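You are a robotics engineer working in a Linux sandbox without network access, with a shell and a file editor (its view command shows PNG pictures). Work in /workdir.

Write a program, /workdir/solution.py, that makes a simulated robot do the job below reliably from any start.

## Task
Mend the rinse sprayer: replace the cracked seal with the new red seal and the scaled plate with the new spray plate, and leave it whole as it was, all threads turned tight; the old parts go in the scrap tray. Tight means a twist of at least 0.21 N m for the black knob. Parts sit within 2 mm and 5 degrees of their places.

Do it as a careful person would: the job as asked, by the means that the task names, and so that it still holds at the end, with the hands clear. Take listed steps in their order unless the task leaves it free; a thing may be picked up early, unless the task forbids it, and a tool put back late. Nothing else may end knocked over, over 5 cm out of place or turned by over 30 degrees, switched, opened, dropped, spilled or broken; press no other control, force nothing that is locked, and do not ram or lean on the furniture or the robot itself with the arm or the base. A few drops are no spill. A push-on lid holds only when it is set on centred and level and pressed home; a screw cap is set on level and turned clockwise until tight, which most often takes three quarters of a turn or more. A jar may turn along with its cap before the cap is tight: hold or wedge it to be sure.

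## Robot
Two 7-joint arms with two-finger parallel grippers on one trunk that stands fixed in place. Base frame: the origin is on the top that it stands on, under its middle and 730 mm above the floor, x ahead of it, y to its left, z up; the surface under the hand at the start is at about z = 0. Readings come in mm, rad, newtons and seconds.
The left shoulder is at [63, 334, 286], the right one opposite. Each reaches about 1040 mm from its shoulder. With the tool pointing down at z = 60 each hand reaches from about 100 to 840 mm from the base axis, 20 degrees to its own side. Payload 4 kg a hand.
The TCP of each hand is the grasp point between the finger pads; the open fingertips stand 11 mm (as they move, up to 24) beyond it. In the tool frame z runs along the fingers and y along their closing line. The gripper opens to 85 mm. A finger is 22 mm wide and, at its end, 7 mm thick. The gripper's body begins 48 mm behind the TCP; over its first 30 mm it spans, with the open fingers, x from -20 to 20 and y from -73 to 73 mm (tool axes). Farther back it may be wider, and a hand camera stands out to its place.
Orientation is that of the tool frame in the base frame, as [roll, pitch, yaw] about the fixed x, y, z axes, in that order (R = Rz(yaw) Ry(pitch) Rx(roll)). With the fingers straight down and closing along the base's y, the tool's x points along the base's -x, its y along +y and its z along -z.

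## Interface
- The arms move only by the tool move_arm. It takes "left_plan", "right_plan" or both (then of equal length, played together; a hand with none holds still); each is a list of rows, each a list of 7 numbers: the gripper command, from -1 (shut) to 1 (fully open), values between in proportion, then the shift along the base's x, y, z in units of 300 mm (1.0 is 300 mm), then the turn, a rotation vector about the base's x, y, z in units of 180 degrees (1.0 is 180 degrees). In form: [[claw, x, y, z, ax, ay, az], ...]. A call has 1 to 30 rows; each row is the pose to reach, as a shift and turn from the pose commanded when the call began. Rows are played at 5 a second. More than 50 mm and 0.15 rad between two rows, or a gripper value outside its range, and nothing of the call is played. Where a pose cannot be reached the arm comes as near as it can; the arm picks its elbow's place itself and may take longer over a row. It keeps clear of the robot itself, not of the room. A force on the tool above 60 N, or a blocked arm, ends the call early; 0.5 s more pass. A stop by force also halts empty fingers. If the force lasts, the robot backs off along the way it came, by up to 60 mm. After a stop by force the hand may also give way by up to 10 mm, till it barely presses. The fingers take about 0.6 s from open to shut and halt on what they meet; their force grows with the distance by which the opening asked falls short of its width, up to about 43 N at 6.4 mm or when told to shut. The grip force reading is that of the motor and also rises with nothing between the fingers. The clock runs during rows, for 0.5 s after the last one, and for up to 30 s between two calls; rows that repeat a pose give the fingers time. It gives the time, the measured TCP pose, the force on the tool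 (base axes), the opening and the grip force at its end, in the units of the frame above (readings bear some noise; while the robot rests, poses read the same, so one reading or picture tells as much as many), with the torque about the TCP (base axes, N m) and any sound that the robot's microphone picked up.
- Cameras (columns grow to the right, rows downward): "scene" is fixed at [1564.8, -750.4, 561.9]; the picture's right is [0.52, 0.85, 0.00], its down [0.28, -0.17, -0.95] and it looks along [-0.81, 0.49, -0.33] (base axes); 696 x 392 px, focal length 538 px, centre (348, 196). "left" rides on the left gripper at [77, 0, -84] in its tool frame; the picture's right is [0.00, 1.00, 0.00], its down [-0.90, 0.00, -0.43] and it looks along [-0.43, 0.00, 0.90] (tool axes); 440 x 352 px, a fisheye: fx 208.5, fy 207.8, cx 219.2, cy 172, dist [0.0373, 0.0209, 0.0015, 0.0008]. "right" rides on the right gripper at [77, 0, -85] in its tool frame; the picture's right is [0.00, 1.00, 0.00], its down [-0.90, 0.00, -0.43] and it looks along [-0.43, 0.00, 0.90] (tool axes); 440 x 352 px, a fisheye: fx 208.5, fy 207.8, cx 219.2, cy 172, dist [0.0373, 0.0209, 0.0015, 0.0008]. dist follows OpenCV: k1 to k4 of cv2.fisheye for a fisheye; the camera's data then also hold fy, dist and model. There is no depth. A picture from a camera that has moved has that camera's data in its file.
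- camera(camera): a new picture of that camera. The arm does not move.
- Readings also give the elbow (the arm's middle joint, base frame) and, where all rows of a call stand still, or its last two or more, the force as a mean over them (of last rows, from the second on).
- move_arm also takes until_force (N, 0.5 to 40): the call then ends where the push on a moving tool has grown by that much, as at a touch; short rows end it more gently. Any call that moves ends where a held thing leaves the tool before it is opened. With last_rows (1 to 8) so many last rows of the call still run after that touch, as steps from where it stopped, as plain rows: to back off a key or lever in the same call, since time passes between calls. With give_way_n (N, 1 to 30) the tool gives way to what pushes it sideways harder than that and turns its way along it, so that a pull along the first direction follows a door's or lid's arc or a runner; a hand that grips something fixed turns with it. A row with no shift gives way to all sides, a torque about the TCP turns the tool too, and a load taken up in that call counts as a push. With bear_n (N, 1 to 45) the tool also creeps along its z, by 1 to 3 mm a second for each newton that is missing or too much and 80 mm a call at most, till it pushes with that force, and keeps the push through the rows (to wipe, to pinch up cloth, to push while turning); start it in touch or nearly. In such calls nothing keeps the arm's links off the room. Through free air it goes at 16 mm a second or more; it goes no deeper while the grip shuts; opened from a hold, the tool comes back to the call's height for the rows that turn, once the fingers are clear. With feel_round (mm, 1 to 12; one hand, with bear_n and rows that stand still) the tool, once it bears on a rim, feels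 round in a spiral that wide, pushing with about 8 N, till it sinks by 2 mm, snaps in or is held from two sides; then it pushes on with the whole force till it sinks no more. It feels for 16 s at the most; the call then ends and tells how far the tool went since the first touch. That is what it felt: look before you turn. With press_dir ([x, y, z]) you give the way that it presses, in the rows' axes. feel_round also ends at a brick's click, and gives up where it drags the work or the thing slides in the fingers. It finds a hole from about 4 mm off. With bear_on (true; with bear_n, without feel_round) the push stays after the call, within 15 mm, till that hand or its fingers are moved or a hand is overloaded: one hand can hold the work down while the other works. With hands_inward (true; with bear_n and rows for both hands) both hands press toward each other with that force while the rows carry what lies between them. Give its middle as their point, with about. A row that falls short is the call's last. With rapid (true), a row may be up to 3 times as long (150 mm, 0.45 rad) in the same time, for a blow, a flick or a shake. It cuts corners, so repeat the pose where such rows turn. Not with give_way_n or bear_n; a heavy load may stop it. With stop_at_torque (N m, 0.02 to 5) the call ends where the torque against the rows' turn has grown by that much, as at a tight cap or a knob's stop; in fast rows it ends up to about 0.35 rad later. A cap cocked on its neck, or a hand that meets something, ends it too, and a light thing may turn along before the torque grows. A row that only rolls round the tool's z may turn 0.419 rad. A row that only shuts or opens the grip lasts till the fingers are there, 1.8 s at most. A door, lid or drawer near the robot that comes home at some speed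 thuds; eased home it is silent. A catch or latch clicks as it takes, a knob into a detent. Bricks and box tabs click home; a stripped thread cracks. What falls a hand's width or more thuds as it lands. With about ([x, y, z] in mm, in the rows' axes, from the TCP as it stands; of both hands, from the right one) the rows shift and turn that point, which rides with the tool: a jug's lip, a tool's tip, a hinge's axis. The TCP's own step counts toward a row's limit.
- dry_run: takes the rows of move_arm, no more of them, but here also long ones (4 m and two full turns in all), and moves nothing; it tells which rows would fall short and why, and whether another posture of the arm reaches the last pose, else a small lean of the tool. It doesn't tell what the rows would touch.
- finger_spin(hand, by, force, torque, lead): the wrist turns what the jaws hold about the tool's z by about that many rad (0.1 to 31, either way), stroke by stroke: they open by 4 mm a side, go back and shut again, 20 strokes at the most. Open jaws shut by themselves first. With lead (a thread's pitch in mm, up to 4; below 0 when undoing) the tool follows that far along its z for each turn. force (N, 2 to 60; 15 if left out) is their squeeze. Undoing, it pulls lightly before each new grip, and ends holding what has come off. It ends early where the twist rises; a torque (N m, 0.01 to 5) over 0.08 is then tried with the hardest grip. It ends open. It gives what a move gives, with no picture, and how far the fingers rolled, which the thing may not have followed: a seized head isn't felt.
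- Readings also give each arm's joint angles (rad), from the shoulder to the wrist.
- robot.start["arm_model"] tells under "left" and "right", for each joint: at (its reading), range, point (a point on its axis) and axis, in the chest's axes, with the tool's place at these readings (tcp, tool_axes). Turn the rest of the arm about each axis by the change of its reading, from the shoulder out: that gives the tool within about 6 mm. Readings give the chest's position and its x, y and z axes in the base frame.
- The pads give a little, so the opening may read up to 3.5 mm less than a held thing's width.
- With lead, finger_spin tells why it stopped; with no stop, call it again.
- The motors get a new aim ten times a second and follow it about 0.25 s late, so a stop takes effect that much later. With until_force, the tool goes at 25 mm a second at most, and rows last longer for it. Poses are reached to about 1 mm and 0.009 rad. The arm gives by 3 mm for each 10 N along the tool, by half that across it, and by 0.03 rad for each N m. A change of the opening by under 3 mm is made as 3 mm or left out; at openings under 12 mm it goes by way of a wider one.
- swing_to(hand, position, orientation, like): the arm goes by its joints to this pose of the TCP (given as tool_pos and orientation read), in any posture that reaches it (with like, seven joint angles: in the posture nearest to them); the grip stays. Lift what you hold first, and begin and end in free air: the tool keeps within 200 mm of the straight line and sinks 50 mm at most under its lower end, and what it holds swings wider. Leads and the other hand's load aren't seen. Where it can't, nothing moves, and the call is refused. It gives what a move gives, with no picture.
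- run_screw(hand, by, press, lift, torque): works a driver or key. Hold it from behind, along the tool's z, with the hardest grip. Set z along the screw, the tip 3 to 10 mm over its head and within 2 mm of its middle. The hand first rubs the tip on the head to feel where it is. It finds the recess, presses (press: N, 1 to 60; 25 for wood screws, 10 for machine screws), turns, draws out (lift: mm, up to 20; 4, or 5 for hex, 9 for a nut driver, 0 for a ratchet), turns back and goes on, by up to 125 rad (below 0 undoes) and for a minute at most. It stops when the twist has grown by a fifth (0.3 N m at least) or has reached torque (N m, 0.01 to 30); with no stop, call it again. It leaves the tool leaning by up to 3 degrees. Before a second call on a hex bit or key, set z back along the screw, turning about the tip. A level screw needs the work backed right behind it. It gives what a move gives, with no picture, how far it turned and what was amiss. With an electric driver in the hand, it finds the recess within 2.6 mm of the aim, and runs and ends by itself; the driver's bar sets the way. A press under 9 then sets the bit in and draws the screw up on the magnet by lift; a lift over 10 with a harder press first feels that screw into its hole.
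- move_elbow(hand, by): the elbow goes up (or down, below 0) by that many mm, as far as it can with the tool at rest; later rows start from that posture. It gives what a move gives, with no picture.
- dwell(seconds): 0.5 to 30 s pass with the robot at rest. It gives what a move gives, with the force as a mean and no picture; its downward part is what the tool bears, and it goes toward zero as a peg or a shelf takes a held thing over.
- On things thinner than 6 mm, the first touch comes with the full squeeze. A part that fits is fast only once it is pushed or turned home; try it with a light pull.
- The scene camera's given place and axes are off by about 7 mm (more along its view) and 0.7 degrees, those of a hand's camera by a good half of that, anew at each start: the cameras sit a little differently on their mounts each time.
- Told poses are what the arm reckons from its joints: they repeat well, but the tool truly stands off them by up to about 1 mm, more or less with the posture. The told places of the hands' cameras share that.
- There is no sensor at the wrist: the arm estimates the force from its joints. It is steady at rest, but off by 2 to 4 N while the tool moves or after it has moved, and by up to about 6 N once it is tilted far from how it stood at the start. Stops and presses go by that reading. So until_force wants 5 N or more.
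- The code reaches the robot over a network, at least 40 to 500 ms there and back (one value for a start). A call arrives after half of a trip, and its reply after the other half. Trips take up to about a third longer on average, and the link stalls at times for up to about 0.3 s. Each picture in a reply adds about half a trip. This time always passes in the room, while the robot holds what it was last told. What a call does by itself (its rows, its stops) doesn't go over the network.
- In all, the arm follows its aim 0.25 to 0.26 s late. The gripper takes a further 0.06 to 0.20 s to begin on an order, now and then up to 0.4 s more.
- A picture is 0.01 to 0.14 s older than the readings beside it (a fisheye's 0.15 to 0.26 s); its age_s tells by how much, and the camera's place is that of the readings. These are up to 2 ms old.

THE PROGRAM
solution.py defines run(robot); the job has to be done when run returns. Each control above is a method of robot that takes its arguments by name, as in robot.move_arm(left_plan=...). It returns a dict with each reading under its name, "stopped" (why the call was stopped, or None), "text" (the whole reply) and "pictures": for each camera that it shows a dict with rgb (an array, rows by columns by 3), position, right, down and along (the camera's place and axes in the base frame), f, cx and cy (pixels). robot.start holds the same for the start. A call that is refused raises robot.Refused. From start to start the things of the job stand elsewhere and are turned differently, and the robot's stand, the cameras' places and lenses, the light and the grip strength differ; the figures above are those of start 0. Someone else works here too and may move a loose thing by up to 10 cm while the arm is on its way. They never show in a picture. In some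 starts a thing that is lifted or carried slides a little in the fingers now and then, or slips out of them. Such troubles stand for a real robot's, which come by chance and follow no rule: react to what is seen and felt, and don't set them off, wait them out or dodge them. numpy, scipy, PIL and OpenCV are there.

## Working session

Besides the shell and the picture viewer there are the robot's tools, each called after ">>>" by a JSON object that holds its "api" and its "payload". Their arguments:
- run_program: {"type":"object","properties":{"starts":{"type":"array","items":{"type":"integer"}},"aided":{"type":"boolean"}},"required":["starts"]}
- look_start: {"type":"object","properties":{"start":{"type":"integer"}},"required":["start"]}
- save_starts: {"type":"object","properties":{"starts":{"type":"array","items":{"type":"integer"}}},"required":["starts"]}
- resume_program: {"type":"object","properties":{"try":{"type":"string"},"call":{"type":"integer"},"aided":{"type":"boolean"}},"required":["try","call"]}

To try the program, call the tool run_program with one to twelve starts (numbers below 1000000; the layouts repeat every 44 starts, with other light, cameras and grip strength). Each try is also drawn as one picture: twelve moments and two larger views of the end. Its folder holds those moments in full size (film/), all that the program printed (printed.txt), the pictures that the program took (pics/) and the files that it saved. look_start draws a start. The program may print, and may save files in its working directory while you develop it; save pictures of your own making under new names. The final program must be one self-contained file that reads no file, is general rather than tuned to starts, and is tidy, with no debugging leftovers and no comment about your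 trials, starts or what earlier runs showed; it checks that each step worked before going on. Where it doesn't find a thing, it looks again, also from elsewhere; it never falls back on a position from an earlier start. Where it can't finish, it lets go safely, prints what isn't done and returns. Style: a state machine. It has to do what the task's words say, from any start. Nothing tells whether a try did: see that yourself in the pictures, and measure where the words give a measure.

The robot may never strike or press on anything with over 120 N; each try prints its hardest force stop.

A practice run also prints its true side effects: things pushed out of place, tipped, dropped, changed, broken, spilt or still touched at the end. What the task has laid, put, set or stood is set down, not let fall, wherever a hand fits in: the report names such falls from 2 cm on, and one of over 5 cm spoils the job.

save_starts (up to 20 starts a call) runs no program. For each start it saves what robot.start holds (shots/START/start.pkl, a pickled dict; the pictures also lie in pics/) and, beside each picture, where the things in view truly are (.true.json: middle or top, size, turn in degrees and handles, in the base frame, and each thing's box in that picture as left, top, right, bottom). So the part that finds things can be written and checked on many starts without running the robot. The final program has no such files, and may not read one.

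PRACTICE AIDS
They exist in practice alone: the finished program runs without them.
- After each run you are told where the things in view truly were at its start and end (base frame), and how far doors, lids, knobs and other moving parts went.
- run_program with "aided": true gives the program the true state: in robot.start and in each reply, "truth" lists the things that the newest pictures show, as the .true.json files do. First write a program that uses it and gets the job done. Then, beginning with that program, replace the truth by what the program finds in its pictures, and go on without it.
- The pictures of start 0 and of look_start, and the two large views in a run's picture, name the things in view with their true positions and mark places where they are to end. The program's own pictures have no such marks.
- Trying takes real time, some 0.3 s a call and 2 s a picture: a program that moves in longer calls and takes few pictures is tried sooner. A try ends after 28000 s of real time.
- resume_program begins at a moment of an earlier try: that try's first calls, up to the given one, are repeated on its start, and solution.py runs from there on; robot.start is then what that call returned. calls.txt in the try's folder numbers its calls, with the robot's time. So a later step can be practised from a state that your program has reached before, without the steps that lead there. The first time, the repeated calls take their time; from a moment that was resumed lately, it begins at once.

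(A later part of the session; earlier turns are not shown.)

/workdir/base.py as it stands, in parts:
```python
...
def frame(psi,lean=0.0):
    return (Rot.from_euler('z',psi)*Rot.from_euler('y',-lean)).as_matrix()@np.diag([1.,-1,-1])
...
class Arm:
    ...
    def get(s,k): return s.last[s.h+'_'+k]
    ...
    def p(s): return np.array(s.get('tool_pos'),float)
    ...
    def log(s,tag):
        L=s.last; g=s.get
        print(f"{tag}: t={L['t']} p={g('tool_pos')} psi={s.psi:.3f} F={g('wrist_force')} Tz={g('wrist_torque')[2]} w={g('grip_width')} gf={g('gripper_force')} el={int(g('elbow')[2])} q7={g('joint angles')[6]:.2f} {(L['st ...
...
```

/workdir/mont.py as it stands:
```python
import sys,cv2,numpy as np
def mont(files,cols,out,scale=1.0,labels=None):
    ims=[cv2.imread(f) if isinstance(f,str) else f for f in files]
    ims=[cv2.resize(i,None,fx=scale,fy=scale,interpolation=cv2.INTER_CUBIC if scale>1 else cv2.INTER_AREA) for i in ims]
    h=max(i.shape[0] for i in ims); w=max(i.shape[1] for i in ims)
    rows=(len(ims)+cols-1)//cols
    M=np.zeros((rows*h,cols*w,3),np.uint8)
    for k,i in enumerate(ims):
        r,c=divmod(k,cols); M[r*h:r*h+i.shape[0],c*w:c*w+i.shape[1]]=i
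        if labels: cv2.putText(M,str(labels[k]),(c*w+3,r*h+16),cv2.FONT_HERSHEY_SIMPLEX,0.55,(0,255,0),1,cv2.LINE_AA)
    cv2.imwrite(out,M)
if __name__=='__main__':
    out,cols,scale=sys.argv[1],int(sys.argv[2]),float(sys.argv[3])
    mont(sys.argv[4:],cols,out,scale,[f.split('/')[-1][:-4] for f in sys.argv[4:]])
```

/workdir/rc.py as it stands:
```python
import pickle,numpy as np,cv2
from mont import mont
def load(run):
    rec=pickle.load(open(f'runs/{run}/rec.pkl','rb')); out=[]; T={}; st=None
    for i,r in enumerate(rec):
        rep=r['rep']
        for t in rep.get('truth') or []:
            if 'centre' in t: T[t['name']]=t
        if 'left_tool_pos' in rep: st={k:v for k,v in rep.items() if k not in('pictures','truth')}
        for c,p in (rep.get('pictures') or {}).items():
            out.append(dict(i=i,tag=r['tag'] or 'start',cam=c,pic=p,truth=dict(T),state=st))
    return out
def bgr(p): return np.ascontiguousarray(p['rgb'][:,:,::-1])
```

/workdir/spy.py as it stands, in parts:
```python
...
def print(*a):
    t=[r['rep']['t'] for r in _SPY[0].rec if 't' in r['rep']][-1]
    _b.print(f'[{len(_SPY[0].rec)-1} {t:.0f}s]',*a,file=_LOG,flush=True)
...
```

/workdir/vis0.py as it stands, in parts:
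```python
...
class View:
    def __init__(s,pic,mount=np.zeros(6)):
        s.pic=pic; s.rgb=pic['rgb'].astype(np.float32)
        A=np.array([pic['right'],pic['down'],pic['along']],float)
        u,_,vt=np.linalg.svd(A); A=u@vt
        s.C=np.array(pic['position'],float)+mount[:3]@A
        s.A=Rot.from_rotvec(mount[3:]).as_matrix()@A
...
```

>>> {"api": "run_program", "payload": {"starts": [45,49,69,77], "aided": true}}

```text
start 45: the program ran to its end; ended at 300 s after 198 calls; force stops 0; side effects: none; picture: runs/012_start45/film.png
truly, at the start (base frame, mm): rinse sprayer middle [630.0, 267.0, 85.0], turned -148.0 degrees; red seal middle [588.0, 109.0, 13.0], turned -179.0 degrees; spray plate middle [429.0, 148.0, 14.0], turned 47.0 degrees; blue guard ring middle [630.0, 267.0, 141.0], turned -148.0 degrees; black knob middle [630.0, 267.0, 152.0], turned -148.0 degrees; cracked seal middle [630.0, 267.0, 118.0], turned -148.0 degrees; scaled plate middle [630.0, 267.0, 129.0], turned -148.0 degrees; scrap tray top [890.0, 200.0, 12.0], turned -180.0 degrees; sprayer leaflet middle [525.0, -133.0, 133.0], turned 171.0 degrees; yellow prep board middle [590.0, 200.0, 4.0], turned -180.0 degrees
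truly, at the end (base frame, mm): rinse sprayer middle [630.0, 267.0, 85.0], turned -148.0 degrees; red seal middle [588.0, 109.0, 13.0], turned -179.0 degrees; spray plate middle [429.0, 148.0, 14.0], turned 47.0 degrees; blue guard ring middle [629.0, 268.0, 141.0], turned 63.0 degrees; black knob middle [480.0, 239.0, 21.0], turned 156.0 degrees; cracked seal middle [630.0, 267.0, 118.0], turned -148.0 degrees; scaled plate middle [630.0, 267.0, 129.0], turned -148.0 degrees; scrap tray top [890.0, 200.0, 12.0], turned -180.0 degrees; yellow prep board middle [590.0, 200.0, 4.0], turned 180.0 degrees; scrap tray middle [890.0, 200.0, 21.0], turned -180.0 degrees; sprayer leaflet middle [525.0, -133.0, 133.0], turned 171.0 degrees
[198 300s]      [('blue guard ring', [629.0, 268.0, 141.0], 63.0, 0), ('rinse sprayer', [630.0, 267.0, 85.0], -148.0, 0)] 590

start 49: the program ran to its end; ended at 322 s after 199 calls; force stops 0; side effects: none; picture: runs/012_start49/film.png
truly, at the start (base frame, mm): rinse sprayer middle [447.0, -3.0, 85.0], turned 94.0 degrees; red seal middle [654.0, 140.0, 13.0], turned -142.0 degrees; spray plate middle [413.0, 132.0, 14.0], turned 51.0 degrees; blue guard ring middle [447.0, -3.0, 141.0], turned 94.0 degrees; black knob middle [447.0, -3.0, 152.0], turned 94.0 degrees; cracked seal middle [447.0, -3.0, 118.0], turned 94.0 degrees; scaled plate middle [447.0, -3.0, 129.0], turned 94.0 degrees; scrap tray top [500.0, -290.0, 12.0], turned 90.0 degrees; yellow prep board middle [500.0, 10.0, 4.0], turned 90.0 degrees; scrap tray middle [500.0, -290.0, 21.0], turned 90.0 degrees; sprayer leaflet middle [182.0, 15.0, 133.0], turned 93.0 degrees
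truly, at the end (base frame, mm): rinse sprayer middle [447.0, -3.0, 85.0], turned 94.0 degrees; red seal middle [654.0, 140.0, 13.0], turned -142.0 degrees; spray plate middle [413.0, 132.0, 14.0], turned 51.0 degrees; blue guard ring middle [446.0, -3.0, 141.0], turned 119.0 degrees; black knob middle [511.0, -142.0, 21.0], turned 153.0 degrees; cracked seal middle [447.0, -3.0, 118.0], turned 93.0 degrees; scaled plate middle [447.0, -3.0, 129.0], turned 93.0 degrees; scrap tray top [500.0, -290.0, 12.0], turned 90.0 degrees; yellow prep board middle [500.0, 10.0, 4.0], turned 90.0 degrees; sprayer leaflet middle [182.0, 15.0, 133.0], turned 93.0 degrees; scrap tray middle [500.0, -290.0, 21.0], turned 90.0 degrees
[199 322s]      [('blue guard ring', [446.0, -3.0, 141.0], 119.0, 0), ('rinse sprayer', [447.0, -3.0, 85.0], 94.0, 0)] 622

start 69: the program ran to its end; ended at 365 s after 201 calls; force stops 0; side effects: none; picture: runs/012_start69/film.png
truly, at the start (base frame, mm): rinse sprayer middle [489.0, 77.0, 85.0], turned 96.0 degrees; red seal middle [605.0, 244.0, 13.0], turned -174.0 degrees; spray plate middle [506.0, 213.0, 14.0], turned 10.0 degrees; blue guard ring middle [489.0, 77.0, 141.0], turned 96.0 degrees; black knob middle [489.0, 77.0, 152.0], turned 96.0 degrees; cracked seal middle [489.0, 77.0, 118.0], turned 96.0 degrees; scaled plate middle [489.0, 77.0, 129.0], turned 96.0 degrees; scrap tray top [495.0, -275.0, 12.0], turned 90.0 degrees; sprayer leaflet middle [181.0, -3.0, 133.0], turned 87.0 degrees; yellow prep board middle [495.0, 25.0, 4.0], turned 90.0 degrees; scrap tray middle [495.0, -275.0, 21.0], turned 90.0 degrees
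truly, at the end (base frame, mm): rinse sprayer middle [489.0, 77.0, 85.0], turned 96.0 degrees; red seal middle [605.0, 244.0, 13.0], turned -174.0 degrees; spray plate middle [506.0, 213.0, 14.0], turned 10.0 degrees; blue guard ring middle [489.0, 77.0, 141.0], turned 106.0 degrees; black knob middle [495.0, -75.0, 21.0], turned 118.0 degrees; cracked seal middle [490.0, 77.0, 118.0], turned 96.0 degrees; scaled plate middle [490.0, 77.0, 129.0], turned 96.0 degrees; scrap tray top [495.0, -275.0, 12.0], turned 90.0 degrees; yellow prep board middle [495.0, 25.0, 4.0], turned 90.0 degrees; sprayer leaflet middle [181.0, -3.0, 133.0], turned 87.0 degrees; scrap tray middle [495.0, -275.0, 21.0], turned 90.0 degrees; teal prep board middle [430.0, 10.0, -226.0], turned 90.0 degrees
[201 364s]      [('blue guard ring', [489.0, 77.0, 141.0], 106.0, 0), ('rinse sprayer', [489.0, 77.0, 85.0], 96.0, 0)] 687

start 77: the program ran to its end; ended at 330 s after 200 calls; force stops 0; side effects: none; picture: runs/012_start77/film.png
truly, at the start (base frame, mm): rinse sprayer middle [609.0, -131.0, 85.0], turned 6.0 degrees; red seal middle [769.0, -309.0, 13.0], turned 178.0 degrees; spray plate middle [738.0, -169.0, 14.0], turned -19.0 degrees; blue guard ring middle [609.0, -131.0, 141.0], turned 6.0 degrees; black knob middle [609.0, -131.0, 152.0], turned 6.0 degrees; cracked seal middle [609.0, -131.0, 118.0], turned 6.0 degrees; scaled plate middle [609.0, -131.0, 129.0], turned 6.0 degrees; scrap tray top [335.0, -195.0, 12.0], turned 0.0 degrees; sprayer leaflet middle [536.0, 133.0, 133.0], turned 8.0 degrees; scrap tray middle [335.0, -195.0, 21.0], turned 0.0 degrees
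truly, at the end (base frame, mm): rinse sprayer middle [609.0, -131.0, 85.0], turned 6.0 degrees; red seal middle [769.0, -309.0, 13.0], turned 178.0 degrees; spray plate middle [738.0, -169.0, 14.0], turned -19.0 degrees; blue guard ring middle [608.0, -130.0, 141.0], turned 16.0 degrees; black knob middle [491.0, -147.0, 21.0], turned 102.0 degrees; cracked seal middle [609.0, -131.0, 118.0], turned 5.0 degrees; scaled plate middle [609.0, -131.0, 129.0], turned 5.0 degrees; scrap tray top [335.0, -195.0, 12.0], turned 0.0 degrees; yellow prep board middle [635.0, -193.0, 4.0], turned 0.0 degrees; sprayer leaflet middle [536.0, 133.0, 133.0], turned 8.0 degrees; scrap tray middle [335.0, -195.0, 21.0], turned 0.0 degrees; teal prep board middle [610.0, -130.0, -226.0], turned 0.0 degrees; brown carton back bottom flap middle [685.0, -229.0, -210.0], turned to 0.0 degrees (shut 90.0, open 0.0); brown carton front bottom flap middle [515.0, -229.0, -220.0], turned to 0.0 degrees (shut 90.0, open 0.0); brown carton left bottom flap middle [480.0, -225.0, -213.0], turned to 0.0 degrees (shut 90.0, open 0.0); brown carton right bottom flap middle [720.0, -225.0, -217.0], turned to -0.0 degrees (shut 90.0, open 0.0)
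truly, parts that move: brown carton back bottom flap turns from 90 (shut) to 0 (open) degrees: 0 at the start, 0 to 0 on the way, 0 at the end; brown carton right bottom flap turns from 90 (shut) to 0 (open) degrees: -0 at the start, -0 to -0 on the way, -0 at the end; brown carton front bottom flap turns from 90 (shut) to 0 (open) degrees: 0 at the start, 0 to 0 on the way, 0 at the end; brown carton left bottom flap turns from 90 (shut) to 0 (open) degrees: 0 at the start, 0 to 0 on the way, 0 at the end
[200 330s]      [('blue guard ring', [608.0, -130.0, 141.0], 16.0, 0), ('rinse sprayer', [609.0, -131.0, 85.0], 6.0, 0)] 658
```

```bash
cd /workdir; cat > lg2.sh <<'E'
#!/bin/bash
# lg2.sh run from to
grep -v "roll:\|cal:" runs/$1/log.txt | sed "s/stopped in row/ST/; s/the force on the tool changed.*/F/; s/psi=[^ ]* //; s/ el=[0-9]* q7=[^ ]*//; s/ t=[0-9.]*//; s/blue guard ring/ring/g; s/rinse sprayer/spr/g; s/\.0\b//g; s/'//g; s/, /,/g; s/ Tz=[^ ]*//" | cut -c1-${4:-130} | awk -F'[][ ]' -v a=$2 -v b=$3 '$2>=a && $2<=b'
E
chmod +x lg2.sh; ./lg2.sh 012_start69 60 201 | grep -v "at:\|up:\|lift:\|held:"; for s in 45 49 77; do echo $s; ./lg2.sh 012_start$s 60 201 | grep "down\|feel\|went"; done
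```

```text
[60 151s]      [(ring,[488,77,181],96,0),(spr,[489,77,85],96,0)] 307
[63 158s]      [(ring,[396,196,60],-124,0)] 319
[65 162s] set ring expect 38.5: p=[371.4,186.3,37.7] F=[-1.3,-0.2,1.1] w=8.4 gf=39.6 ST 10 (left hand): F
[68 165s]      [(ring,[395,195,14],-124,0)] 329
[75 174s] grip: p=[371.3,186.8,38.5] F=[-0.9,-1,-1.3] w=8.4 gf=39.7 
[75 174s]      [(ring,[395,196,15],-122,1),(spr,[489,77,85],96,0)] 339
[77 175s]      [(ring,[395,195,44],-122,1)] 341
[81 183s]      [(ring,[489,76,172],97,1),(spr,[489,77,85],96,0)] 354
[81 183s] over: p=[501,98.2,196.1] F=[-0.9,0.1,0.9] w=8.4 gf=40.2 
[82 186s] down: p=[501,97.7,183.7] F=[-1.8,-0.5,0.8] w=8.4 gf=39.7 
[83 186s]      [(ring,[488,76,160],97,1)] 362
[84 190s]      [(ring,[489,76,141],97,1)] 369
[87 193s]      [(ring,[489,76,141],97,0),(spr,[489,77,85],96,0)] 377
[92 200s] grip: p=[502.1,98.3,165.9] F=[-2.4,-1.5,0.9] w=8.4 gf=38.9 
[92 200s]      [(ring,[490,77,141],96,0),(spr,[489,77,85],96,0)] 389
[96 204s]      [(ring,[489,77,181],96,0),(spr,[489,77,85],96,0)] 399
[99 211s]      [(ring,[396,195,59],-123,1)] 410
[101 215s] set ring expect 38.5: p=[371.5,186.4,38.7] F=[-1,-0.7,-0.3] w=8.4 gf=39.7 ST 10 (left hand): F
[104 217s]      [(ring,[395,195,14],-123,0)] 422
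[111 226s] grip: p=[370.7,188.6,38.2] F=[-0.1,-1.1,0.8] w=8.1 gf=39.7 
[111 226s]      [(ring,[394,198,14],-118,1),(spr,[489,77,85],96,0)] 433
[113 228s]      [(ring,[394,197,44],-118,1)] 436
[117 236s]      [(ring,[490,77,172],102,1),(spr,[489,77,85],96,0)] 453
[117 236s] over: p=[502,98.4,195.3] F=[0.1,0.6,-1] w=8.1 gf=39.7 
[118 239s] down: p=[502.4,98.5,189.1] F=[-0.3,0.1,1.9] w=8.1 gf=39.7 ST 9 (left hand): F
[119 239s]      [(ring,[490,77,165],102,1)] 460
[120 244s] feel: p=[502,98.6,165] F=[-0.4,-0.7,0.2] w=8.1 gf=40.1 ST 4 (left hand): it sank and bears again,or is held from two si
[120 244s] {the left tool went since the first touch: [-0.4,0.3,-23.9]}
[121 244s]      [(ring,[490,77,141],102,1),(spr,[489,77,85],96,0)] 474
[122 246s]      [(ring,[490,77,141],102,1)] 478
[125 248s]      [(ring,[490,77,141],101,0),(spr,[489,77,85],96,0)] 484
[130 255s] grip: p=[501.2,98.7,165.4] F=[-1,-0.6,-0.4] w=8.4 gf=39.8 
[130 255s]      [(ring,[489,77,141],99,1),(spr,[489,77,85],96,0)] 497
[134 259s]      [(ring,[489,76,181],99,1),(spr,[489,77,85],96,0)] 506
[137 266s]      [(ring,[395,196,60],-120,1)] 522
[139 270s] set ring expect 38.5: p=[372.1,186.4,38.2] F=[-0.1,-0.2,-0.7] w=8.4 gf=39.8 ST 8 (left hand): F
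[142 272s]      [(ring,[396,196,14],-119,0)] 532
[149 282s] grip: p=[372.8,188.4,38.7] F=[-0.8,0.3,-1.2] w=8.1 gf=39.8 
[149 282s]      [(ring,[396,197,14],-117,0),(spr,[489,77,85],96,0)] 544
[151 283s]      [(ring,[396,197,44],-117,0)] 547
[155 291s]      [(ring,[490,78,172],103,1),(spr,[489,77,85],96,0)] 560
[155 291s] over: p=[502.1,99.7,196.2] F=[0.1,-2.1,-1.3] w=8.1 gf=39.7 
[156 294s] down: p=[502.3,99.2,189.2] F=[-2,-2.1,0.2] w=8.1 gf=39.9 ST 11 (left hand): F
[157 294s]      [(ring,[490,78,165],103,1)] 568
[158 304s] feel: p=[501.8,98.9,165.4] F=[-1.9,-1.1,-0.8] w=8.1 gf=40 ST 4 (left hand): it sank and bears again,or is held from two
[158 304s] {the left tool went since the first touch: [0.3,-0.7,0.1]}
[159 304s]      [(ring,[490,77,141],105,1),(spr,[489,77,85],96,0)] 589
[160 306s]      [(ring,[490,77,141],105,1)] 592
[163 308s]      [(ring,[490,77,141],105,0),(spr,[489,77,85],96,0)] 598
[168 315s] grip: p=[500.1,98.7,165] F=[-1.1,0.3,-0.1] w=8.4 gf=39.2 
[168 315s]      [(ring,[488,77,141],101,0),(spr,[489,77,85],96,0)] 607
[172 319s]      [(ring,[489,77,181],101,0),(spr,[489,77,85],96,0)] 615
[175 325s]      [(ring,[396,196,60],-118,0)] 625
[177 330s] set ring expect 38.5: p=[371.6,186.8,37.9] F=[-1.2,-0.4,-0.1] w=8.4 gf=39.2 ST 10 (left hand): F
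[180 332s]      [(ring,[395,196,14],-118,0)] 635
[187 342s] grip: p=[370.8,189.9,38.4] F=[-1.4,-1.7,-1.3] w=8.1 gf=40.2 
[187 342s]      [(ring,[394,198,15],-114,1),(spr,[489,77,85],96,0)] 646
[189 343s]      [(ring,[395,198,44],-114,1)] 650
[193 351s]      [(ring,[486,77,172],105,2),(spr,[489,77,85],96,0)] 664
[193 351s] over: p=[499.3,98.3,195.5] F=[-1.3,-2.2,-1.8] w=8.1 gf=39.6 
[194 354s] down: p=[500.5,98.4,188.9] F=[0,-2.6,-0.9] w=8.1 gf=40 ST 11 (left hand): F
[195 354s]      [(ring,[488,77,166],105,1)] 670
[196 360s] feel: p=[501.3,98.5,164.7] F=[-0.4,-1.5,1.5] w=8.1 gf=40 ST 4 (left hand): it sank and bears again,or is held from two 
[196 360s] {the left tool went since the first touch: [0.9,0,-24.4]}
[197 360s]      [(ring,[489,77,141],106,1),(spr,[489,77,85],96,0)] 681
[198 362s]      [(ring,[489,77,141],106,1)] 683
[201 364s]      [(ring,[489,77,141],106,0),(spr,[489,77,85],96,0)] 687
45
[83 174s] down: p=[632,291.6,183.3] F=[-0.6,-0.2,1.2] w=8.5 gf=38.3 
[119 214s] down: p=[634,292.7,183.6] F=[-1.1,0.1,1.3] w=8.1 gf=38 
[155 252s] down: p=[632.9,292.9,183.3] F=[0,-0.4,2.5] w=8.1 gf=37.5 
[191 291s] down: p=[630.3,293.3,191.3] F=[-2,-0.9,2.1] w=8.1 gf=37.6 ST 8 (left hand): F
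[193 297s] feel: p=[631.8,292.9,165.8] F=[-1.6,0.1,2.4] w=8.1 gf=37.4 ST 4 (left hand): it sank and bears again,or is held from tw
[193 297s] {the left tool went since the first touch: [1.6,-0.5,-25.4]}
49
[82 171s] down: p=[463.1,16.4,183.7] F=[-0.5,1.8,-0.8] w=8.1 gf=43.7 
[118 216s] down: p=[464.1,16.3,190.1] F=[-2.6,1.6,0] w=8.5 gf=43.3 ST 10 (left hand): F
[120 222s] feel: p=[463.9,17.2,166.1] F=[-0.3,1.2,-0.9] w=8.5 gf=43.5 ST 4 (left hand): it sank and bears again,or is held from tw
[120 222s] {the left tool went since the first touch: [-0.3,0.8,-23.9]}
[156 267s] down: p=[462.8,16.9,184.1] F=[-0.5,0.9,-0.6] w=8.5 gf=44.5 
[192 313s] down: p=[461.5,16.9,189.3] F=[-0.4,1.4,-1.4] w=8.1 gf=43.5 ST 9 (left hand): F
[194 318s] feel: p=[461.7,16.4,165.4] F=[-2,0.3,0.6] w=8.1 gf=43.3 ST 4 (left hand): it sank and bears again,or is held from two s
[194 318s] {the left tool went since the first touch: [0.4,-0.7,-23.9]}
77
[83 177s] down: p=[600.2,-107.8,183.2] F=[0.4,-1.1,2.2] w=8.4 gf=41.8 
[119 222s] down: p=[601,-108.2,188.4] F=[0.5,-0.3,1.4] w=8.4 gf=41.7 ST 11 (right hand): F
[121 236s] feel: p=[599.9,-106.7,165.3] F=[-1,-0.8,0.4] w=8.4 gf=41 ST 4 (right hand): it sank and bears again,or is held from two
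[121 236s] {the right tool went since the first touch: [-1,1.5,0.1]}
[157 277s] down: p=[601,-106.3,189.8] F=[-0.3,-0.7,1.7] w=8.4 gf=41.3 ST 10 (right hand): F
[159 283s] feel: p=[599.8,-106.8,165.3] F=[0,0.1,0.2] w=8.4 gf=42 ST 4 (right hand): it sank and bears again,or is held from two s
[159 283s] {the right tool went since the first touch: [-1.3,-0.5,-24.3]}
[195 324s] down: p=[598.3,-107.1,184.3] F=[2.8,-2.5,3.1] w=7.9 gf=41.8 
```

```bash
cd /workdir; python3 - <<'E'
from rc import *
ims=[];lab=[]
for r in ['012_start69','012_start45']:
    S=load(r)
    for t in ['gripped','lifted','held','over','down']:
        s=[s for s in S if s['tag']==t][-1]; ims.append(bgr(s['pic'])[100:300,110:330]); lab.append(t)
mont(ims,5,'v/a.png',1.7,lab)
E
```

```text
(no output)
```

View /workdir/v/a.png

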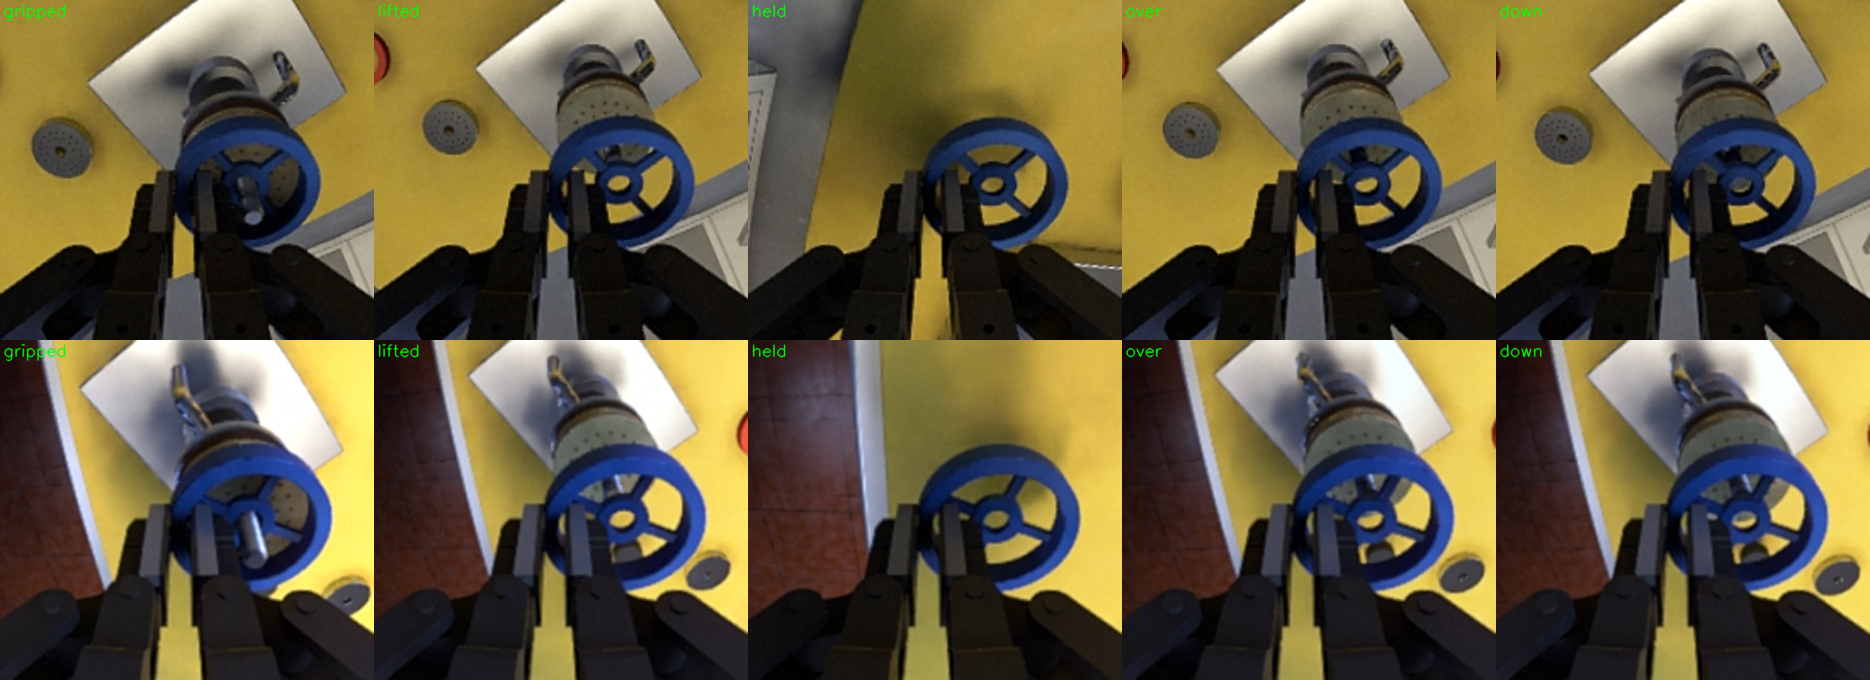

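```bash
cd /workdir; grep -o "^\[[0-9]* \|'blue guard ring', \[[^]]*\], [-0-9.]*\|^.*set blue.*psi=[^ ]*\|^.*grip:.*psi=[^ ]*" runs/012_start45/log.txt | grep "ring\|grip" | sed "s/'blue guard ring', //; s/t=[0-9.]* //" | cut -c1-110 | head -16
```

```text
[57 144s] grip: p=[633.1, 291.8, 166.1] psi=-0.107
[631.0, 267.0, 141.0], -146.0
[631.0, 267.0, 181.0], -146.0
[335.0, 304.0, 14.0], 56.0
[66 155s] set blue guard ring expect 38.5: p=[420.2, 354.8, 33.1] psi=-0.001
[335.0, 304.0, 14.0], 56.0
[76 165s] grip: p=[335.0, 328.3, 38.3] psi=0.002
[335.0, 303.0, 15.0], 57.0
[335.0, 303.0, 45.0], 57.0
[630.0, 266.0, 172.0], 54.0
[630.0, 266.0, 160.0], 54.0
[631.0, 266.0, 141.0], 54.0
[630.0, 266.0, 141.0], 53.0
[93 186s] grip: p=[632.6, 291.2, 166.1] psi=-0.110
[630.0, 266.0, 141.0], 54.0
[630.0, 266.0, 180.0], 54.0
```

```bash
cd /workdir; ./lg2.sh 012_start45 57 70 200; python3 - <<'E'
import pickle
rec=pickle.load(open('runs/012_start45/rec.pkl','rb'))
for i in range(59,67):
    r=rec[i]; p=r['rep']; print(i,r['name'],len(r['kw'].get('left_plan',[])),p.get('left_tool_pos'),p.get('left_grip_width'),p.get('stopped'),p.get('heard'),[(t['centre'],t['tilt']) for t in p.get('truth',[]) if 'ring' in t['name']])
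E
```

```text
[57 144s] grip: p=[633.1,291.8,166.1] F=[0,-0.8,1.2] w=8.5 gf=37.6 
[57 144s]      [(ring,[631,267,141],-146,0),(spr,[630,267,85],-148,0)] 303
[59 147s] lift: p=[633,291.9,177.7] F=[0,-0.5,-0.2] w=8.5 gf=38.1 
[60 148s] up: p=[632.7,291.9,205.6] F=[-0.4,-0.6,-0.5] w=8.5 gf=37.3 
[61 148s]      [(ring,[631,267,181],-146,0),(spr,[630,267,85],-148,0)] 310
[62 150s]    SOUND heard thud
[64 151s]      [(ring,[335,304,14],56,0)] 315
[66 155s] set ring expect 38.5: p=[420.2,354.8,33.1] F=[-0.4,-0.6,0.9] w=0 gf=29.7 
[69 157s]      [(ring,[335,304,14],56,0)] 323
59 move_arm 8 [633.0, 291.9, 177.7] 8.5 None None [([631.0, 267.0, 153.0], 0)]
60 move_arm 3 [632.7, 291.9, 205.6] 8.5 None None [([631.0, 267.0, 181.0], 0)]
61 camera 0 None None None None [([631.0, 267.0, 181.0], 0)]
62 move_arm 5 [419.2, 355.4, 203.8] 0.0 stopped in row 5 (left hand): the held thing left the tool; the commanded pose is now the measured one thud [([335.0, 304.0, 14.0], 0)]
63 move_arm 3 [419.5, 354.4, 83.2] 0.0 None None [([335.0, 304.0, 14.0], 0)]
64 camera 0 None None None None [([335.0, 304.0, 14.0], 0)]
65 move_arm 2 [420.3, 354.8, 47.2] 0.0 None None [([335.0, 304.0, 14.0], 0)]
66 move_arm 12 [420.2, 354.8, 33.1] 0.0 None None [([335.0, 304.0, 14.0], 0)]
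```

```bash
cd /workdir; cat > an3.py <<'E'
import pickle,sys,numpy as np
from scipy.spatial.transform import Rotation as Rot
parts=['red seal','spray plate','blue guard ring','black knob','scaled plate','cracked seal']
for s in sys.argv[1:]:
    rec=pickle.load(open(f'runs/{s}/rec.pkl','rb')); prev={}; out=[]
    for i,r in enumerate(rec):
        rep=r['rep']
        if 'left_tool_pos' not in rep: continue
        for t in rep.get('truth') or []:
            if t['name'] in parts and 'centre' in t:
                for h in('left','right'):
                    R=Rot.from_euler('xyz',rep[h+'_orientation']).as_matrix()
                    d=R.T@(np.array(t['centre'])-rep[h+'_tool_pos']); k=(t['name'],h)
                    held=np.linalg.norm(d)<45 and rep[h+'_gripper_force']>0.9
                    if k in prev and prev[k][0]>=i-2:
                        dd=d-prev[k][1]
                        if held and (np.linalg.norm(dd)>1.9 or abs(t['tilt']-prev[k][2])>3 and R[2,2]<-0.999): out.append(f"{i} {t['name'].split()[-2][:3]}{t['name'].split()[-1][:2]} d={np.round(dd).astype(int).tolist()} tilt {prev[k][2]}>{t['tilt']} z{rep[h+'_tool_pos'][2]:.0f}")
                    if held: prev[k]=(i,d,t['tilt'])
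                    else: prev.pop(k,None)
    print(s,'|'.join(out))
E
python3 an3.py $(ls runs | grep "011_\|012_") | cut -c1-420
```

```text
011_start45 66 scapl d=[0, 0, 12] tilt 0>0 z166|67 guari d=[0, 0, 4] tilt 1>0 z205|85 crase d=[0, 0, 11] tilt 0>0 z157|105 crase d=[0, 0, 3] tilt 0>0 z205|161 redse d=[0, 0, -12] tilt 0>0 z147|184 guari d=[1, -1, -2] tilt 0>4 z158|187 guari d=[0, 0, 0] tilt 4>0 z156
011_start48 66 scapl d=[0, 0, 12] tilt 0>0 z165|67 guari d=[0, 0, 5] tilt 1>1 z204|85 crase d=[0, 0, 11] tilt 0>0 z157|105 crase d=[0, 1, 3] tilt 0>0 z205|160 redse d=[0, 0, -13] tilt 0>0 z146
011_start49 16 guari d=[0, 2, 1] tilt 0>0 z175|16 blakn d=[0, 2, 0] tilt 0>0 z175|20 guari d=[0, 2, 1] tilt 0>0 z176|20 blakn d=[0, 2, 0] tilt 0>0 z176|24 guari d=[0, 2, 1] tilt 0>0 z177|24 blakn d=[0, 2, 0] tilt 0>0 z177|28 guari d=[1, 2, 1] tilt 0>0 z177|28 blakn d=[1, 2, 0] tilt 0>0 z177|32 guari d=[0, 2, 1] tilt 0>0 z178|32 blakn d=[0, 2, 0] tilt 0>0 z178|36 guari d=[0, 2, 1] tilt 0>0 z179|36 blakn d=[0, 2, 0] ti
011_start50 16 guari d=[-2, 0, 1] tilt 0>0 z176|16 blakn d=[-2, 1, 0] tilt 0>0 z176|20 guari d=[-2, -1, 1] tilt 0>0 z177|20 blakn d=[-2, -1, 0] tilt 0>0 z177|24 guari d=[-3, -1, 1] tilt 0>0 z178|24 blakn d=[-3, -1, 0] tilt 0>0 z178|28 guari d=[-2, -1, 1] tilt 0>0 z179|32 guari d=[-2, -1, 1] tilt 0>0 z180|36 guari d=[-2, -1, 1] tilt 0>0 z181|36 blakn d=[-2, -1, 0] tilt 0>0 z181|40 guari d=[-2, -2, 1] tilt 0>0 z181|40 
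011_start52 20 guari d=[-2, 1, 2] tilt 0>0 z176|24 guari d=[-2, 1, 1] tilt 0>0 z177|24 blakn d=[-2, 1, 0] tilt 0>0 z177|36 guari d=[-1, 1, 1] tilt 0>0 z179|44 guari d=[-1, 1, 1] tilt 0>0 z182|48 blakn d=[-1, 1, 1] tilt 0>0 z182|65 scapl d=[0, 0, 12] tilt 0>0 z166|66 guari d=[0, -1, 4] tilt 1>1 z202|84 crase d=[0, 0, 11] tilt 0>0 z157|104 crase d=[-1, 0, 4] tilt 0>0 z206
011_start54 20 guari d=[-1, -1, 1] tilt 0>0 z177|51 blakn d=[0, 2, -1] tilt 1>0 z204|65 scapl d=[0, 0, 12] tilt 0>0 z166|66 guari d=[0, 0, 4] tilt 1>1 z205|84 crase d=[0, -1, 12] tilt 0>0 z157|104 crase d=[-1, 0, 4] tilt 0>0 z205|183 guari d=[0, 1, -2] tilt 0>0 z157
011_start56 65 scapl d=[0, 0, 12] tilt 0>0 z166|66 guari d=[-1, 0, 12] tilt 0>1 z208|84 guari d=[-4, 6, 4] tilt 65>46 z157|84 crase d=[0, 0, 12] tilt 0>0 z157|85 guari d=[1, 1, 3] tilt 46>39 z205|104 crase d=[0, 1, 3] tilt 0>0 z205|175 guari d=[1, 1, 7] tilt 0>0 z52|175 scapl d=[1, 5, 7] tilt 0>0 z52
011_start58 20 blakn d=[-1, 2, 0] tilt 0>0 z176|24 guari d=[1, 2, 1] tilt 0>0 z177|24 blakn d=[0, 3, 0] tilt 0>0 z177|28 guari d=[0, 3, 1] tilt 0>0 z178|28 blakn d=[0, 3, 0] tilt 0>0 z178|32 guari d=[0, 3, 1] tilt 0>0 z180|32 blakn d=[0, 2, 0] tilt 0>0 z180|36 guari d=[0, 2, 1] tilt 0>0 z180|36 blakn d=[0, 2, 0] tilt 0>0 z180|40 guari d=[0, 2, 1] tilt 0>0 z181|40 blakn d=[0, 2, 0] tilt 0>0 z181|44 guari d=[0, 2, 1] t
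011_start64 65 scapl d=[0, 0, 12] tilt 0>0 z166|66 guari d=[-1, 0, 3] tilt 1>0 z202|84 crase d=[0, 0, 11] tilt 0>0 z157|104 crase d=[-1, -1, 3] tilt 0>0 z206|159 redse d=[0, 0, -14] tilt 0>0 z146|182 guari d=[0, 0, -3] tilt 0>7 z158
011_start69 65 scapl d=[0, 0, 11] tilt 0>0 z165|66 guari d=[0, -1, 5] tilt 1>1 z206|84 crase d=[0, 0, 11] tilt 0>0 z157|104 crase d=[0, 1, 3] tilt 0>0 z205|159 redse d=[0, 0, -13] tilt 0>0 z147
011_start73 16 guari d=[0, 2, 1] tilt 0>0 z174|16 blakn d=[0, 2, 0] tilt 0>0 z174|51 blakn d=[1, -3, 0] tilt 0>0 z204|65 scapl d=[-1, 0, 12] tilt 0>0 z165|66 guari d=[1, 0, 3] tilt 0>0 z205|67 guari d=[0, 1, 2] tilt 0>1 z204|70 guari d=[-2, -1, 0] tilt 1>1 z205|84 crase d=[0, 0, 12] tilt 0>0 z157|104 crase d=[0, 0, 3] tilt 1>1 z205|180 guari d=[3, 0, 0] tilt 0>1 z205|184 guari d=[0, 0, -2] tilt 0>5 z158|204 blakn d=[
011_start77 66 scapl d=[0, 0, 12] tilt 0>0 z166|67 guari d=[1, -1, 4] tilt 1>1 z210|85 crase d=[-1, 0, 11] tilt 0>0 z157|105 crase d=[0, 1, 3] tilt 0>0 z206|160 redse d=[0, 0, -13] tilt 0>0 z146
012_start45 98 guari d=[0, 0, 3] tilt 0>6 z205|102 guari d=[1, 0, -3] tilt 6>0 z39|115 guari d=[-1, 0, 2] tilt 1>4 z206|152 guari d=[0, 0, 2] tilt 0>4 z204|170 guari d=[-1, -1, 3] tilt 0>2 z205
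012_start49 8 guari d=[0, 2, 1] tilt 0>0 z175|8 blakn d=[0, 2, 0] tilt 0>0 z175|12 guari d=[0, 2, 0] tilt 0>0 z176|12 blakn d=[0, 2, -1] tilt 0>0 z176|16 guari d=[1, 2, 1] tilt 0>0 z177|16 blakn d=[1, 2, 0] tilt 0>0 z177|20 guari d=[1, 2, 1] tilt 0>0 z178|20 blakn d=[1, 2, 0] tilt 0>0 z178|24 guari d=[0, 2, 1] tilt 0>0 z179|24 blakn d=[0, 2, 0] tilt 0>0 z179|28 guari d=[0, 2, 1] tilt 0>0 z180|28 blakn d=[0, 2, 0] til
012_start69 
012_start77 62 guari d=[-1, -1, 3] tilt 0>6 z204|66 guari d=[1, 0, -2] tilt 6>0 z39|136 guari d=[-1, -1, 3] tilt 0>6 z205|140 guari d=[0, 1, -2] tilt 5>0 z39|192 guari d=[1, 0, 3] tilt 1>1 z204
```

```bash
mkdir -p /workdir/src; cd /workdir; cat > src/p1_head.py <<'E'
"""Mends the rinse sprayer.

The knob is unscrewed, the guard ring, the scaled plate and the cracked seal are lifted off the stud,
the old parts are set in the scrap tray, and the new seal, the new plate, the ring and the knob go on
again. Everything is found in pictures just before it is touched, and every step is checked by
picture, grip or touch. Lengths are in mm and angles in rad, in the base frame.
"""
from dataclasses import dataclass

import cv2
import numpy as np
from scipy.optimize import least_squares
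from scipy.spatial.transform import Rotation

BOARD_SIZE, BOARD_TOP = (920, 350), 8
TRAY_SIZE, TRAY_FLOOR, TRAY_RIM = (170, 130), 12, 33
FOOT_SIZE, FOOT_TOP = (150, 120), 22
STUD_TOP = 161


def unit(angle):
    return np.stack([np.cos(angle), np.sin(angle)], -1)


def bearing(vector):
    return float(np.arctan2(vector[1], vector[0]))


def wrap(angle, period=2 * np.pi):
    return (angle + period / 2) % period - period / 2


def norm(vector):
    return np.linalg.norm(vector, axis=-1)


def at_height(xy, z):
    xy = np.asarray(xy, float)
    return np.concatenate([xy, np.broadcast_to(z, xy.shape[:-1])[..., None]], -1)


@dataclass
class Box:
    """A rectangle that lies level."""
    centre: np.ndarray
    yaw: float
    size: tuple

    @property
    def axes(self):
        return unit(np.array([self.yaw, self.yaw + np.pi / 2]))

    def local(self, xy):
        return (xy - self.centre) @ self.axes.T

    def world(self, xy):
        return self.centre + np.asarray(xy) @ self.axes

    def outside(self, xy):
        """Distance from the outline, negative within it."""
        over = np.abs(self.local(xy)) - np.array(self.size) / 2
        return norm(np.maximum(over, 0)) + np.minimum(over.max(-1), 0)

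E
cat > src/p2_view.py <<'E'

# ---------------------------------------------------------------- seeing

class View:
    """A picture, its colour maps and its camera; mount is the correction of the camera's told pose."""

    def __init__(self, picture, mount=np.zeros(6)):
        self.picture = picture
        self.fisheye = picture.get("model") == "fisheye"
        left, _, right = np.linalg.svd([picture["right"], picture["down"], picture["along"]])
        self.told_axes = left @ right
        self.remount(mount)
        self.rgb = cv2.GaussianBlur(picture["rgb"].astype(np.float32), (0, 0), 0.6)
        r, g, b = cv2.split(self.rgb)
        self.yellow = (np.minimum(r, g) - b) / (np.maximum(r, g) + 8)
        self.red = (r - np.maximum(g, b)) / (r + 12)
        self.blue = (b - r) / (np.maximum(b, r) + 12)
        rows, columns = np.indices(r.shape)
        self.free = np.ones_like(r)
        if self.fisheye:
            off_centre = np.abs(columns - picture["cx"])
            self.free[rows > np.interp(off_centre, [90, 200], [192, 250])] = 0
            self.free[np.hypot(off_centre, rows - picture["cy"]) > 232] = 0

    def remount(self, mount):
        self.place = self.picture["position"] + mount[:3] @ self.told_axes
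        self.axes = Rotation.from_rotvec(mount[3:]).as_matrix() @ self.told_axes

    def _bend(self, angle):
        k1, k2, k3, k4 = self.picture["dist"]
        square = angle ** 2
        return angle * (1 + square * (k1 + square * (k2 + square * (k3 + square * k4))))

    def pixels(self, points):
        lens = self.picture
        seen = (points - self.place) @ self.axes.T
        if self.fisheye:
            off_axis = norm(seen[..., :2]) + 1e-9
            scale = self._bend(np.arctan2(off_axis, seen[..., 2])) / off_axis
        else:
            scale = 1 / np.maximum(seen[..., 2], 1e-3)
        focal = [lens["f"], lens.get("fy", lens["f"])]
        return seen[..., :2] * scale[..., None] * focal + [lens["cx"], lens["cy"]]

    def on_level(self, pixels, z):
        """Where the rays of a hand camera's pixels meet the height z."""
        lens = self.picture
        flat = (pixels - [lens["cx"], lens["cy"]]) / [lens["f"], lens["fy"]]
        bent = norm(flat) + 1e-9
        table = np.linspace(0, 1.4, 300)
        angle = np.interp(bent, self._bend(table), table)
        rays = at_height(flat * (np.sin(angle) / bent)[..., None], np.cos(angle)) @ self.axes
        return self.place[:2] + rays[..., :2] * ((z - self.place[2]) / rays[..., 2])[..., None]

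    def sample(self, image, points):
        """Values of an image at a two-dimensional array of points; zero outside the picture."""
        pixels = np.clip(self.pixels(points), -1e4, 1e4).astype(np.float32)
        return cv2.remap(image, pixels[..., 0], pixels[..., 1], cv2.INTER_LINEAR)

    def edges(self, image, points, normals, reach):
        """Along each normal, the offset of the steepest fall of the image, and that fall."""
        offsets = np.linspace(-reach - 1.5, reach + 1.5, 49)
        line = points[:, None] + offsets[:, None] * at_height(normals, 0)[:, None]
        profile = self.sample(image, line)
        span = max(1, round(1.2 / (offsets[1] - offsets[0])))
        fall = profile[:, :-2 * span] - profile[:, 2 * span:]
        fall = norm(fall) if fall.ndim == 3 else fall
        offsets = offsets[span:-span]
        peak = offsets[fall.argmax(1)]
        crest = np.maximum(fall - 0.6 * fall.max(1, keepdims=True), 0) + 1e-9
        crest *= np.abs(offsets - peak[:, None]) < 2
        return crest @ offsets / crest.sum(1), fall.max(1)


@dataclass
class Outline:
    """A shape fitted to edges: its pose, the share of edges that agree, and their pixels."""
    centre: np.ndarray
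    yaw: float
    growth: float
    support: float
    pixels: np.ndarray
    heights: np.ndarray


def fit_outline(view, image, shape, centre, yaw, reach, least_fall):
    """Moves a shape onto the edges of an image. shape(centre, yaw) gives its points and their normals."""
    pose = np.array([*centre, yaw, 0.0])
    for span in (reach, reach / 2, 2.5, 2):
        points, normals = shape(pose[:2], pose[2])
        points[:, :2] += pose[3] * normals
        offsets, falls = view.edges(image, points, normals, max(span, 2))
        lever = points[:, :2] - pose[:2]
        turn = lever[:, 0] * normals[:, 1] - lever[:, 1] * normals[:, 0]
        slopes = np.column_stack([normals, turn, np.ones(len(points))])
        usable = falls > least_fall
        step = np.zeros(4)
        for scale in np.geomspace(max(span, 2), 0.5, 8):
            weights = usable / (1 + ((offsets - slopes @ step) / scale) ** 2) ** 2
            normal_matrix = slopes.T @ (slopes * weights[:, None]) + np.diag([0.05, 0.05, 1, 0.5])
            step = np.linalg.solve(normal_matrix, slopes.T @ (weights * offsets) - [0, 0, 0, 0.5 * pose[3]])
        pose += step
    pixel = norm(view.place - points.mean(0)) / view.picture["f"]
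    agree = usable & (np.abs(offsets - slopes @ step) < max(0.5, 0.7 * pixel))
    found = points + at_height(offsets[:, None] * normals, 0)
    return Outline(pose[:2], pose[2], pose[3], agree.mean(), view.pixels(found[agree]), points[agree, 2])


def cylinder(view, radius, bottom, top):
    """The silhouette of an upright cylinder."""
    def shape(centre, yaw):
        normals = unit(np.linspace(0, 2 * np.pi, 90, endpoint=False))
        rim = centre + radius * normals
        wall_shows = np.sum((view.place[:2] - rim) * normals, 1) > 0
        return at_height(rim, np.where(wall_shows, bottom, top)), normals
    return shape


def rectangle(size, z, corner):
    """The sides of a level rectangle, without its corners."""
    def shape(centre, yaw):
        box, points, normals = Box(centre, yaw, size), [], []
        for across in (0, 1):
            for side in (-1, 1):
                line = np.full((24, 2), side * size[across] / 2)
                line[:, 1 - across] = np.linspace(-1, 1, 24) * (size[1 - across] / 2 - corner)
                points.append(box.world(line))
                normals.append(np.tile(side * box.axes[across], (24, 1)))
        return at_height(np.vstack(points), z), np.vstack(normals)
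    return shape

E
cat > t_cal.py <<'E'
import sys,time
exec(open('src/p1_head.py').read()+open('src/p2_view.py').read())
from rc import load
np.set_printoptions(precision=2,suppress=True,linewidth=200)
def calib(views,c,yaw,usefoot=True,free=False):
    mount=np.zeros(6)
    for it in range(2):
        obs=[]
        for v in views:
            v.remount(mount)
            ring=fit_outline(v,v.blue,cylinder(v,29,135,147),c,0,10 if it==0 else 3,0.08)
            foot=fit_outline(v,-v.yellow,rectangle(FOOT_SIZE,FOOT_TOP,6),c,yaw,14 if it==0 else 4,0.06)
            obs.append((v,ring,foot))
        def res(x):
            out=[x[:3]/4*0.5,x[3:6]/0.008*0.5,x[11:]/(3 if free else 0.001)]
            for v,ring,foot in obs:
                v.remount(x[:6])
                d=norm(v.on_level(ring.pixels,ring.heights+x[11])-x[6:8])-29
                s=208/(v.place[2]-147); out.append(d*s-x[9])
                d=Box(x[6:8],x[8],FOOT_SIZE).outside(v.on_level(foot.pixels,foot.heights+x[12]))
                s=208/(v.place[2]-22); out.append((d*s-x[10])*(1 if usefoot else 0.01))
            return np.concatenate(out)
        r=least_squares(res,np.r_[mount,c,yaw,0,0,0,0],loss='soft_l1',f_scale=0.4,x_scale=[1,1,1,.01,.01,.01,1,1,.01,1,1,1,1])
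        mount=r.x[:6]; c=r.x[6:8]; yaw=r.x[8]
    return r.x,np.std(r.fun),[(round(a.support,1),round(b.support,1)) for _,a,b in obs]
if __name__=='__main__':
  import pickle; M={}
  for st in [45,48,49,50,52,54,56,58,64,69,73,77]:
    S=load(f'011_start{st}')
    cal=[s for s in S if s['tag'] in('high','cal')]
    T=cal[0]['truth']['rinse sprayer']; c=np.array(T['centre'][:2])
    views=[View(s['pic']) for s in cal]
    x,sd,sup=calib(views,c,np.radians(T['yaw']),free=len(sys.argv)>1)
    M[st]=x[:6]
    print(st,x[:3],np.degrees(x[3:6]),'err',x[6:8]-c,round(np.degrees(x[8])-T['yaw'],1),'b',x[9:],'sd %.2f'%sd,np.min(sup,0))
  pickle.dump(M,open('mounts.pkl','wb'))
E
python3 t_cal.py f; python3 t_cal.py
```

```text
45 [1.44 1.02 2.91] [ 0.33 -0.41  0.23] err [-0.69  0.44] -0.1 b [-0.13 -0.02  2.93  3.07] sd 0.34 [0.8 0.7]
48 [-1.86 -0.39  0.85] [ 0.64 -0.4  -0.02] err [ 0.46 -0.6 ] 0.4 b [-0.09  0.04  4.63  3.8 ] sd 0.30 [0.8 0.7]
49 [-2.56  3.12 -2.9 ] [-0.21  0.13  0.26] err [-2.08  1.06] -0.7 b [-0.34  0.04  5.34  5.25] sd 0.32 [0.8 0.8]
50 [ 0.2   4.65 -4.05] [ 0.32 -0.46  0.15] err [0.45 0.85] -0.3 b [-0.49  0.54  9.56  7.71] sd 0.48 [0.7 0.7]
52 [  -1.04  159.97 -347.82] [-0.71 -0.54  0.88] err [-4.98 -0.19] 1.2 b [  2.05   2.69 281.37 290.56] sd 7.57 [0.1 0.1]
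54 [-4.17 -2.53 -3.8 ] [-0.01 -0.09 -0.07] err [1.09 0.11] 0.1 b [-0.31  0.18  2.67  1.94] sd 0.31 [0.7 0.7]
56 [ 3.83 -0.93 -4.8 ] [ 0.17 -0.38  0.37] err [ 0.08 -0.06] 0.3 b [-0.19  0.2   1.89  1.09] sd 0.27 [0.9 0.8]
58 [ 0.51 -1.67 -2.79] [-0.    0.32  0.03] err [-0.82  0.69] -0.3 b [-0.21 -0.4   2.22  3.25] sd 0.32 [0.8 0.7]
64 [-1.73 -1.88  0.92] [ 0.09 -0.06 -0.42] err [-0.62  0.28] 0.1 b [-0.33  0.32  2.05  1.4 ] sd 0.27 [0.8 0.8]
69 [  1.36  -3.04 -11.66] [ 0.02  0.04 -0.42] err [-0.45 -0.61] -0.2 b [-0.07 -0.04  1.79  1.24] sd 0.26 [0.9 0.8]
73 [ 0.3   2.21 -6.6 ] [ 0.53 -0.35  0.27] err [-0.93  0.15] -0.0 b [ 0.02 -0.36  2.33  3.3 ] sd 0.36 [0.8 0.7]
77 [  2.77   8.79 -10.05] [ 0.3  -0.26 -0.55] err [-0.19 -0.29] 0.2 b [-0.25  0.33 15.66 14.47] sd 0.42 [0.8 0.6]
45 [ 1.44 -0.21  5.6 ] [ 0.31 -0.41  0.24] err [-0.69  0.44] -0.1 b [-0.14 -0.   -0.    0.  ] sd 0.34 [0.8 0.7]
48 [-1.86 -2.4   4.92] [ 0.66 -0.39 -0.03] err [ 0.45 -0.6 ] 0.4 b [-0.06 -0.08  0.   -0.  ] sd 0.30 [0.8 0.7]
49 [-2.57  0.84  1.93] [-0.21  0.14  0.23] err [-2.09  1.08] -0.7 b [-0.34  0.02  0.   -0.  ] sd 0.32 [0.8 0.8]
50 [0.18 0.55 4.39] [ 0.35 -0.46  0.17] err [0.49 0.91] -0.2 b [-0.43  0.29  0.   -0.  ] sd 0.50 [0.8 0.8]
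52 [-1.6  -3.02 -9.9 ] [ 0.08 -0.01 -0.19] err [0.16 1.  ] 0.0 b [-0.3   0.18  0.    0.  ] sd 0.36 [0.9 0.8]
54 [-4.2  -3.67 -1.48] [ 0.01 -0.09 -0.09] err [1.08 0.12] 0.1 b [-0.29  0.07  0.   -0.  ] sd 0.31 [0.7 0.8]
56 [ 3.83 -1.76 -3.2 ] [ 0.19 -0.38  0.37] err [ 0.08 -0.05] 0.3 b [-0.17  0.09  0.   -0.  ] sd 0.28 [0.9 0.8]
58 [ 0.54 -2.63 -0.69] [-0.02  0.34  0.  ] err [-0.82  0.69] -0.4 b [-0.24 -0.26 -0.    0.  ] sd 0.33 [0.8 0.7]
64 [-1.75 -2.77  2.69] [ 0.1  -0.06 -0.42] err [-0.62  0.28] 0.1 b [-0.33  0.22  0.   -0.  ] sd 0.27 [0.8 0.8]
69 [  1.36  -3.85 -10.08] [ 0.04  0.05 -0.42] err [-0.45 -0.6 ] -0.2 b [-0.06 -0.12  0.   -0.  ] sd 0.27 [0.9 0.8]
73 [ 0.27  1.23 -4.41] [ 0.52 -0.36  0.27] err [-0.93  0.15] -0.0 b [ 0.01 -0.22 -0.    0.  ] sd 0.37 [0.8 0.8]
77 [2.82 2.23 4.16] [ 0.26 -0.24 -0.57] err [-0.22 -0.25] 0.2 b [-0.22  0.17  0.   -0.  ] sd 0.36 [0.8 0.7]
```

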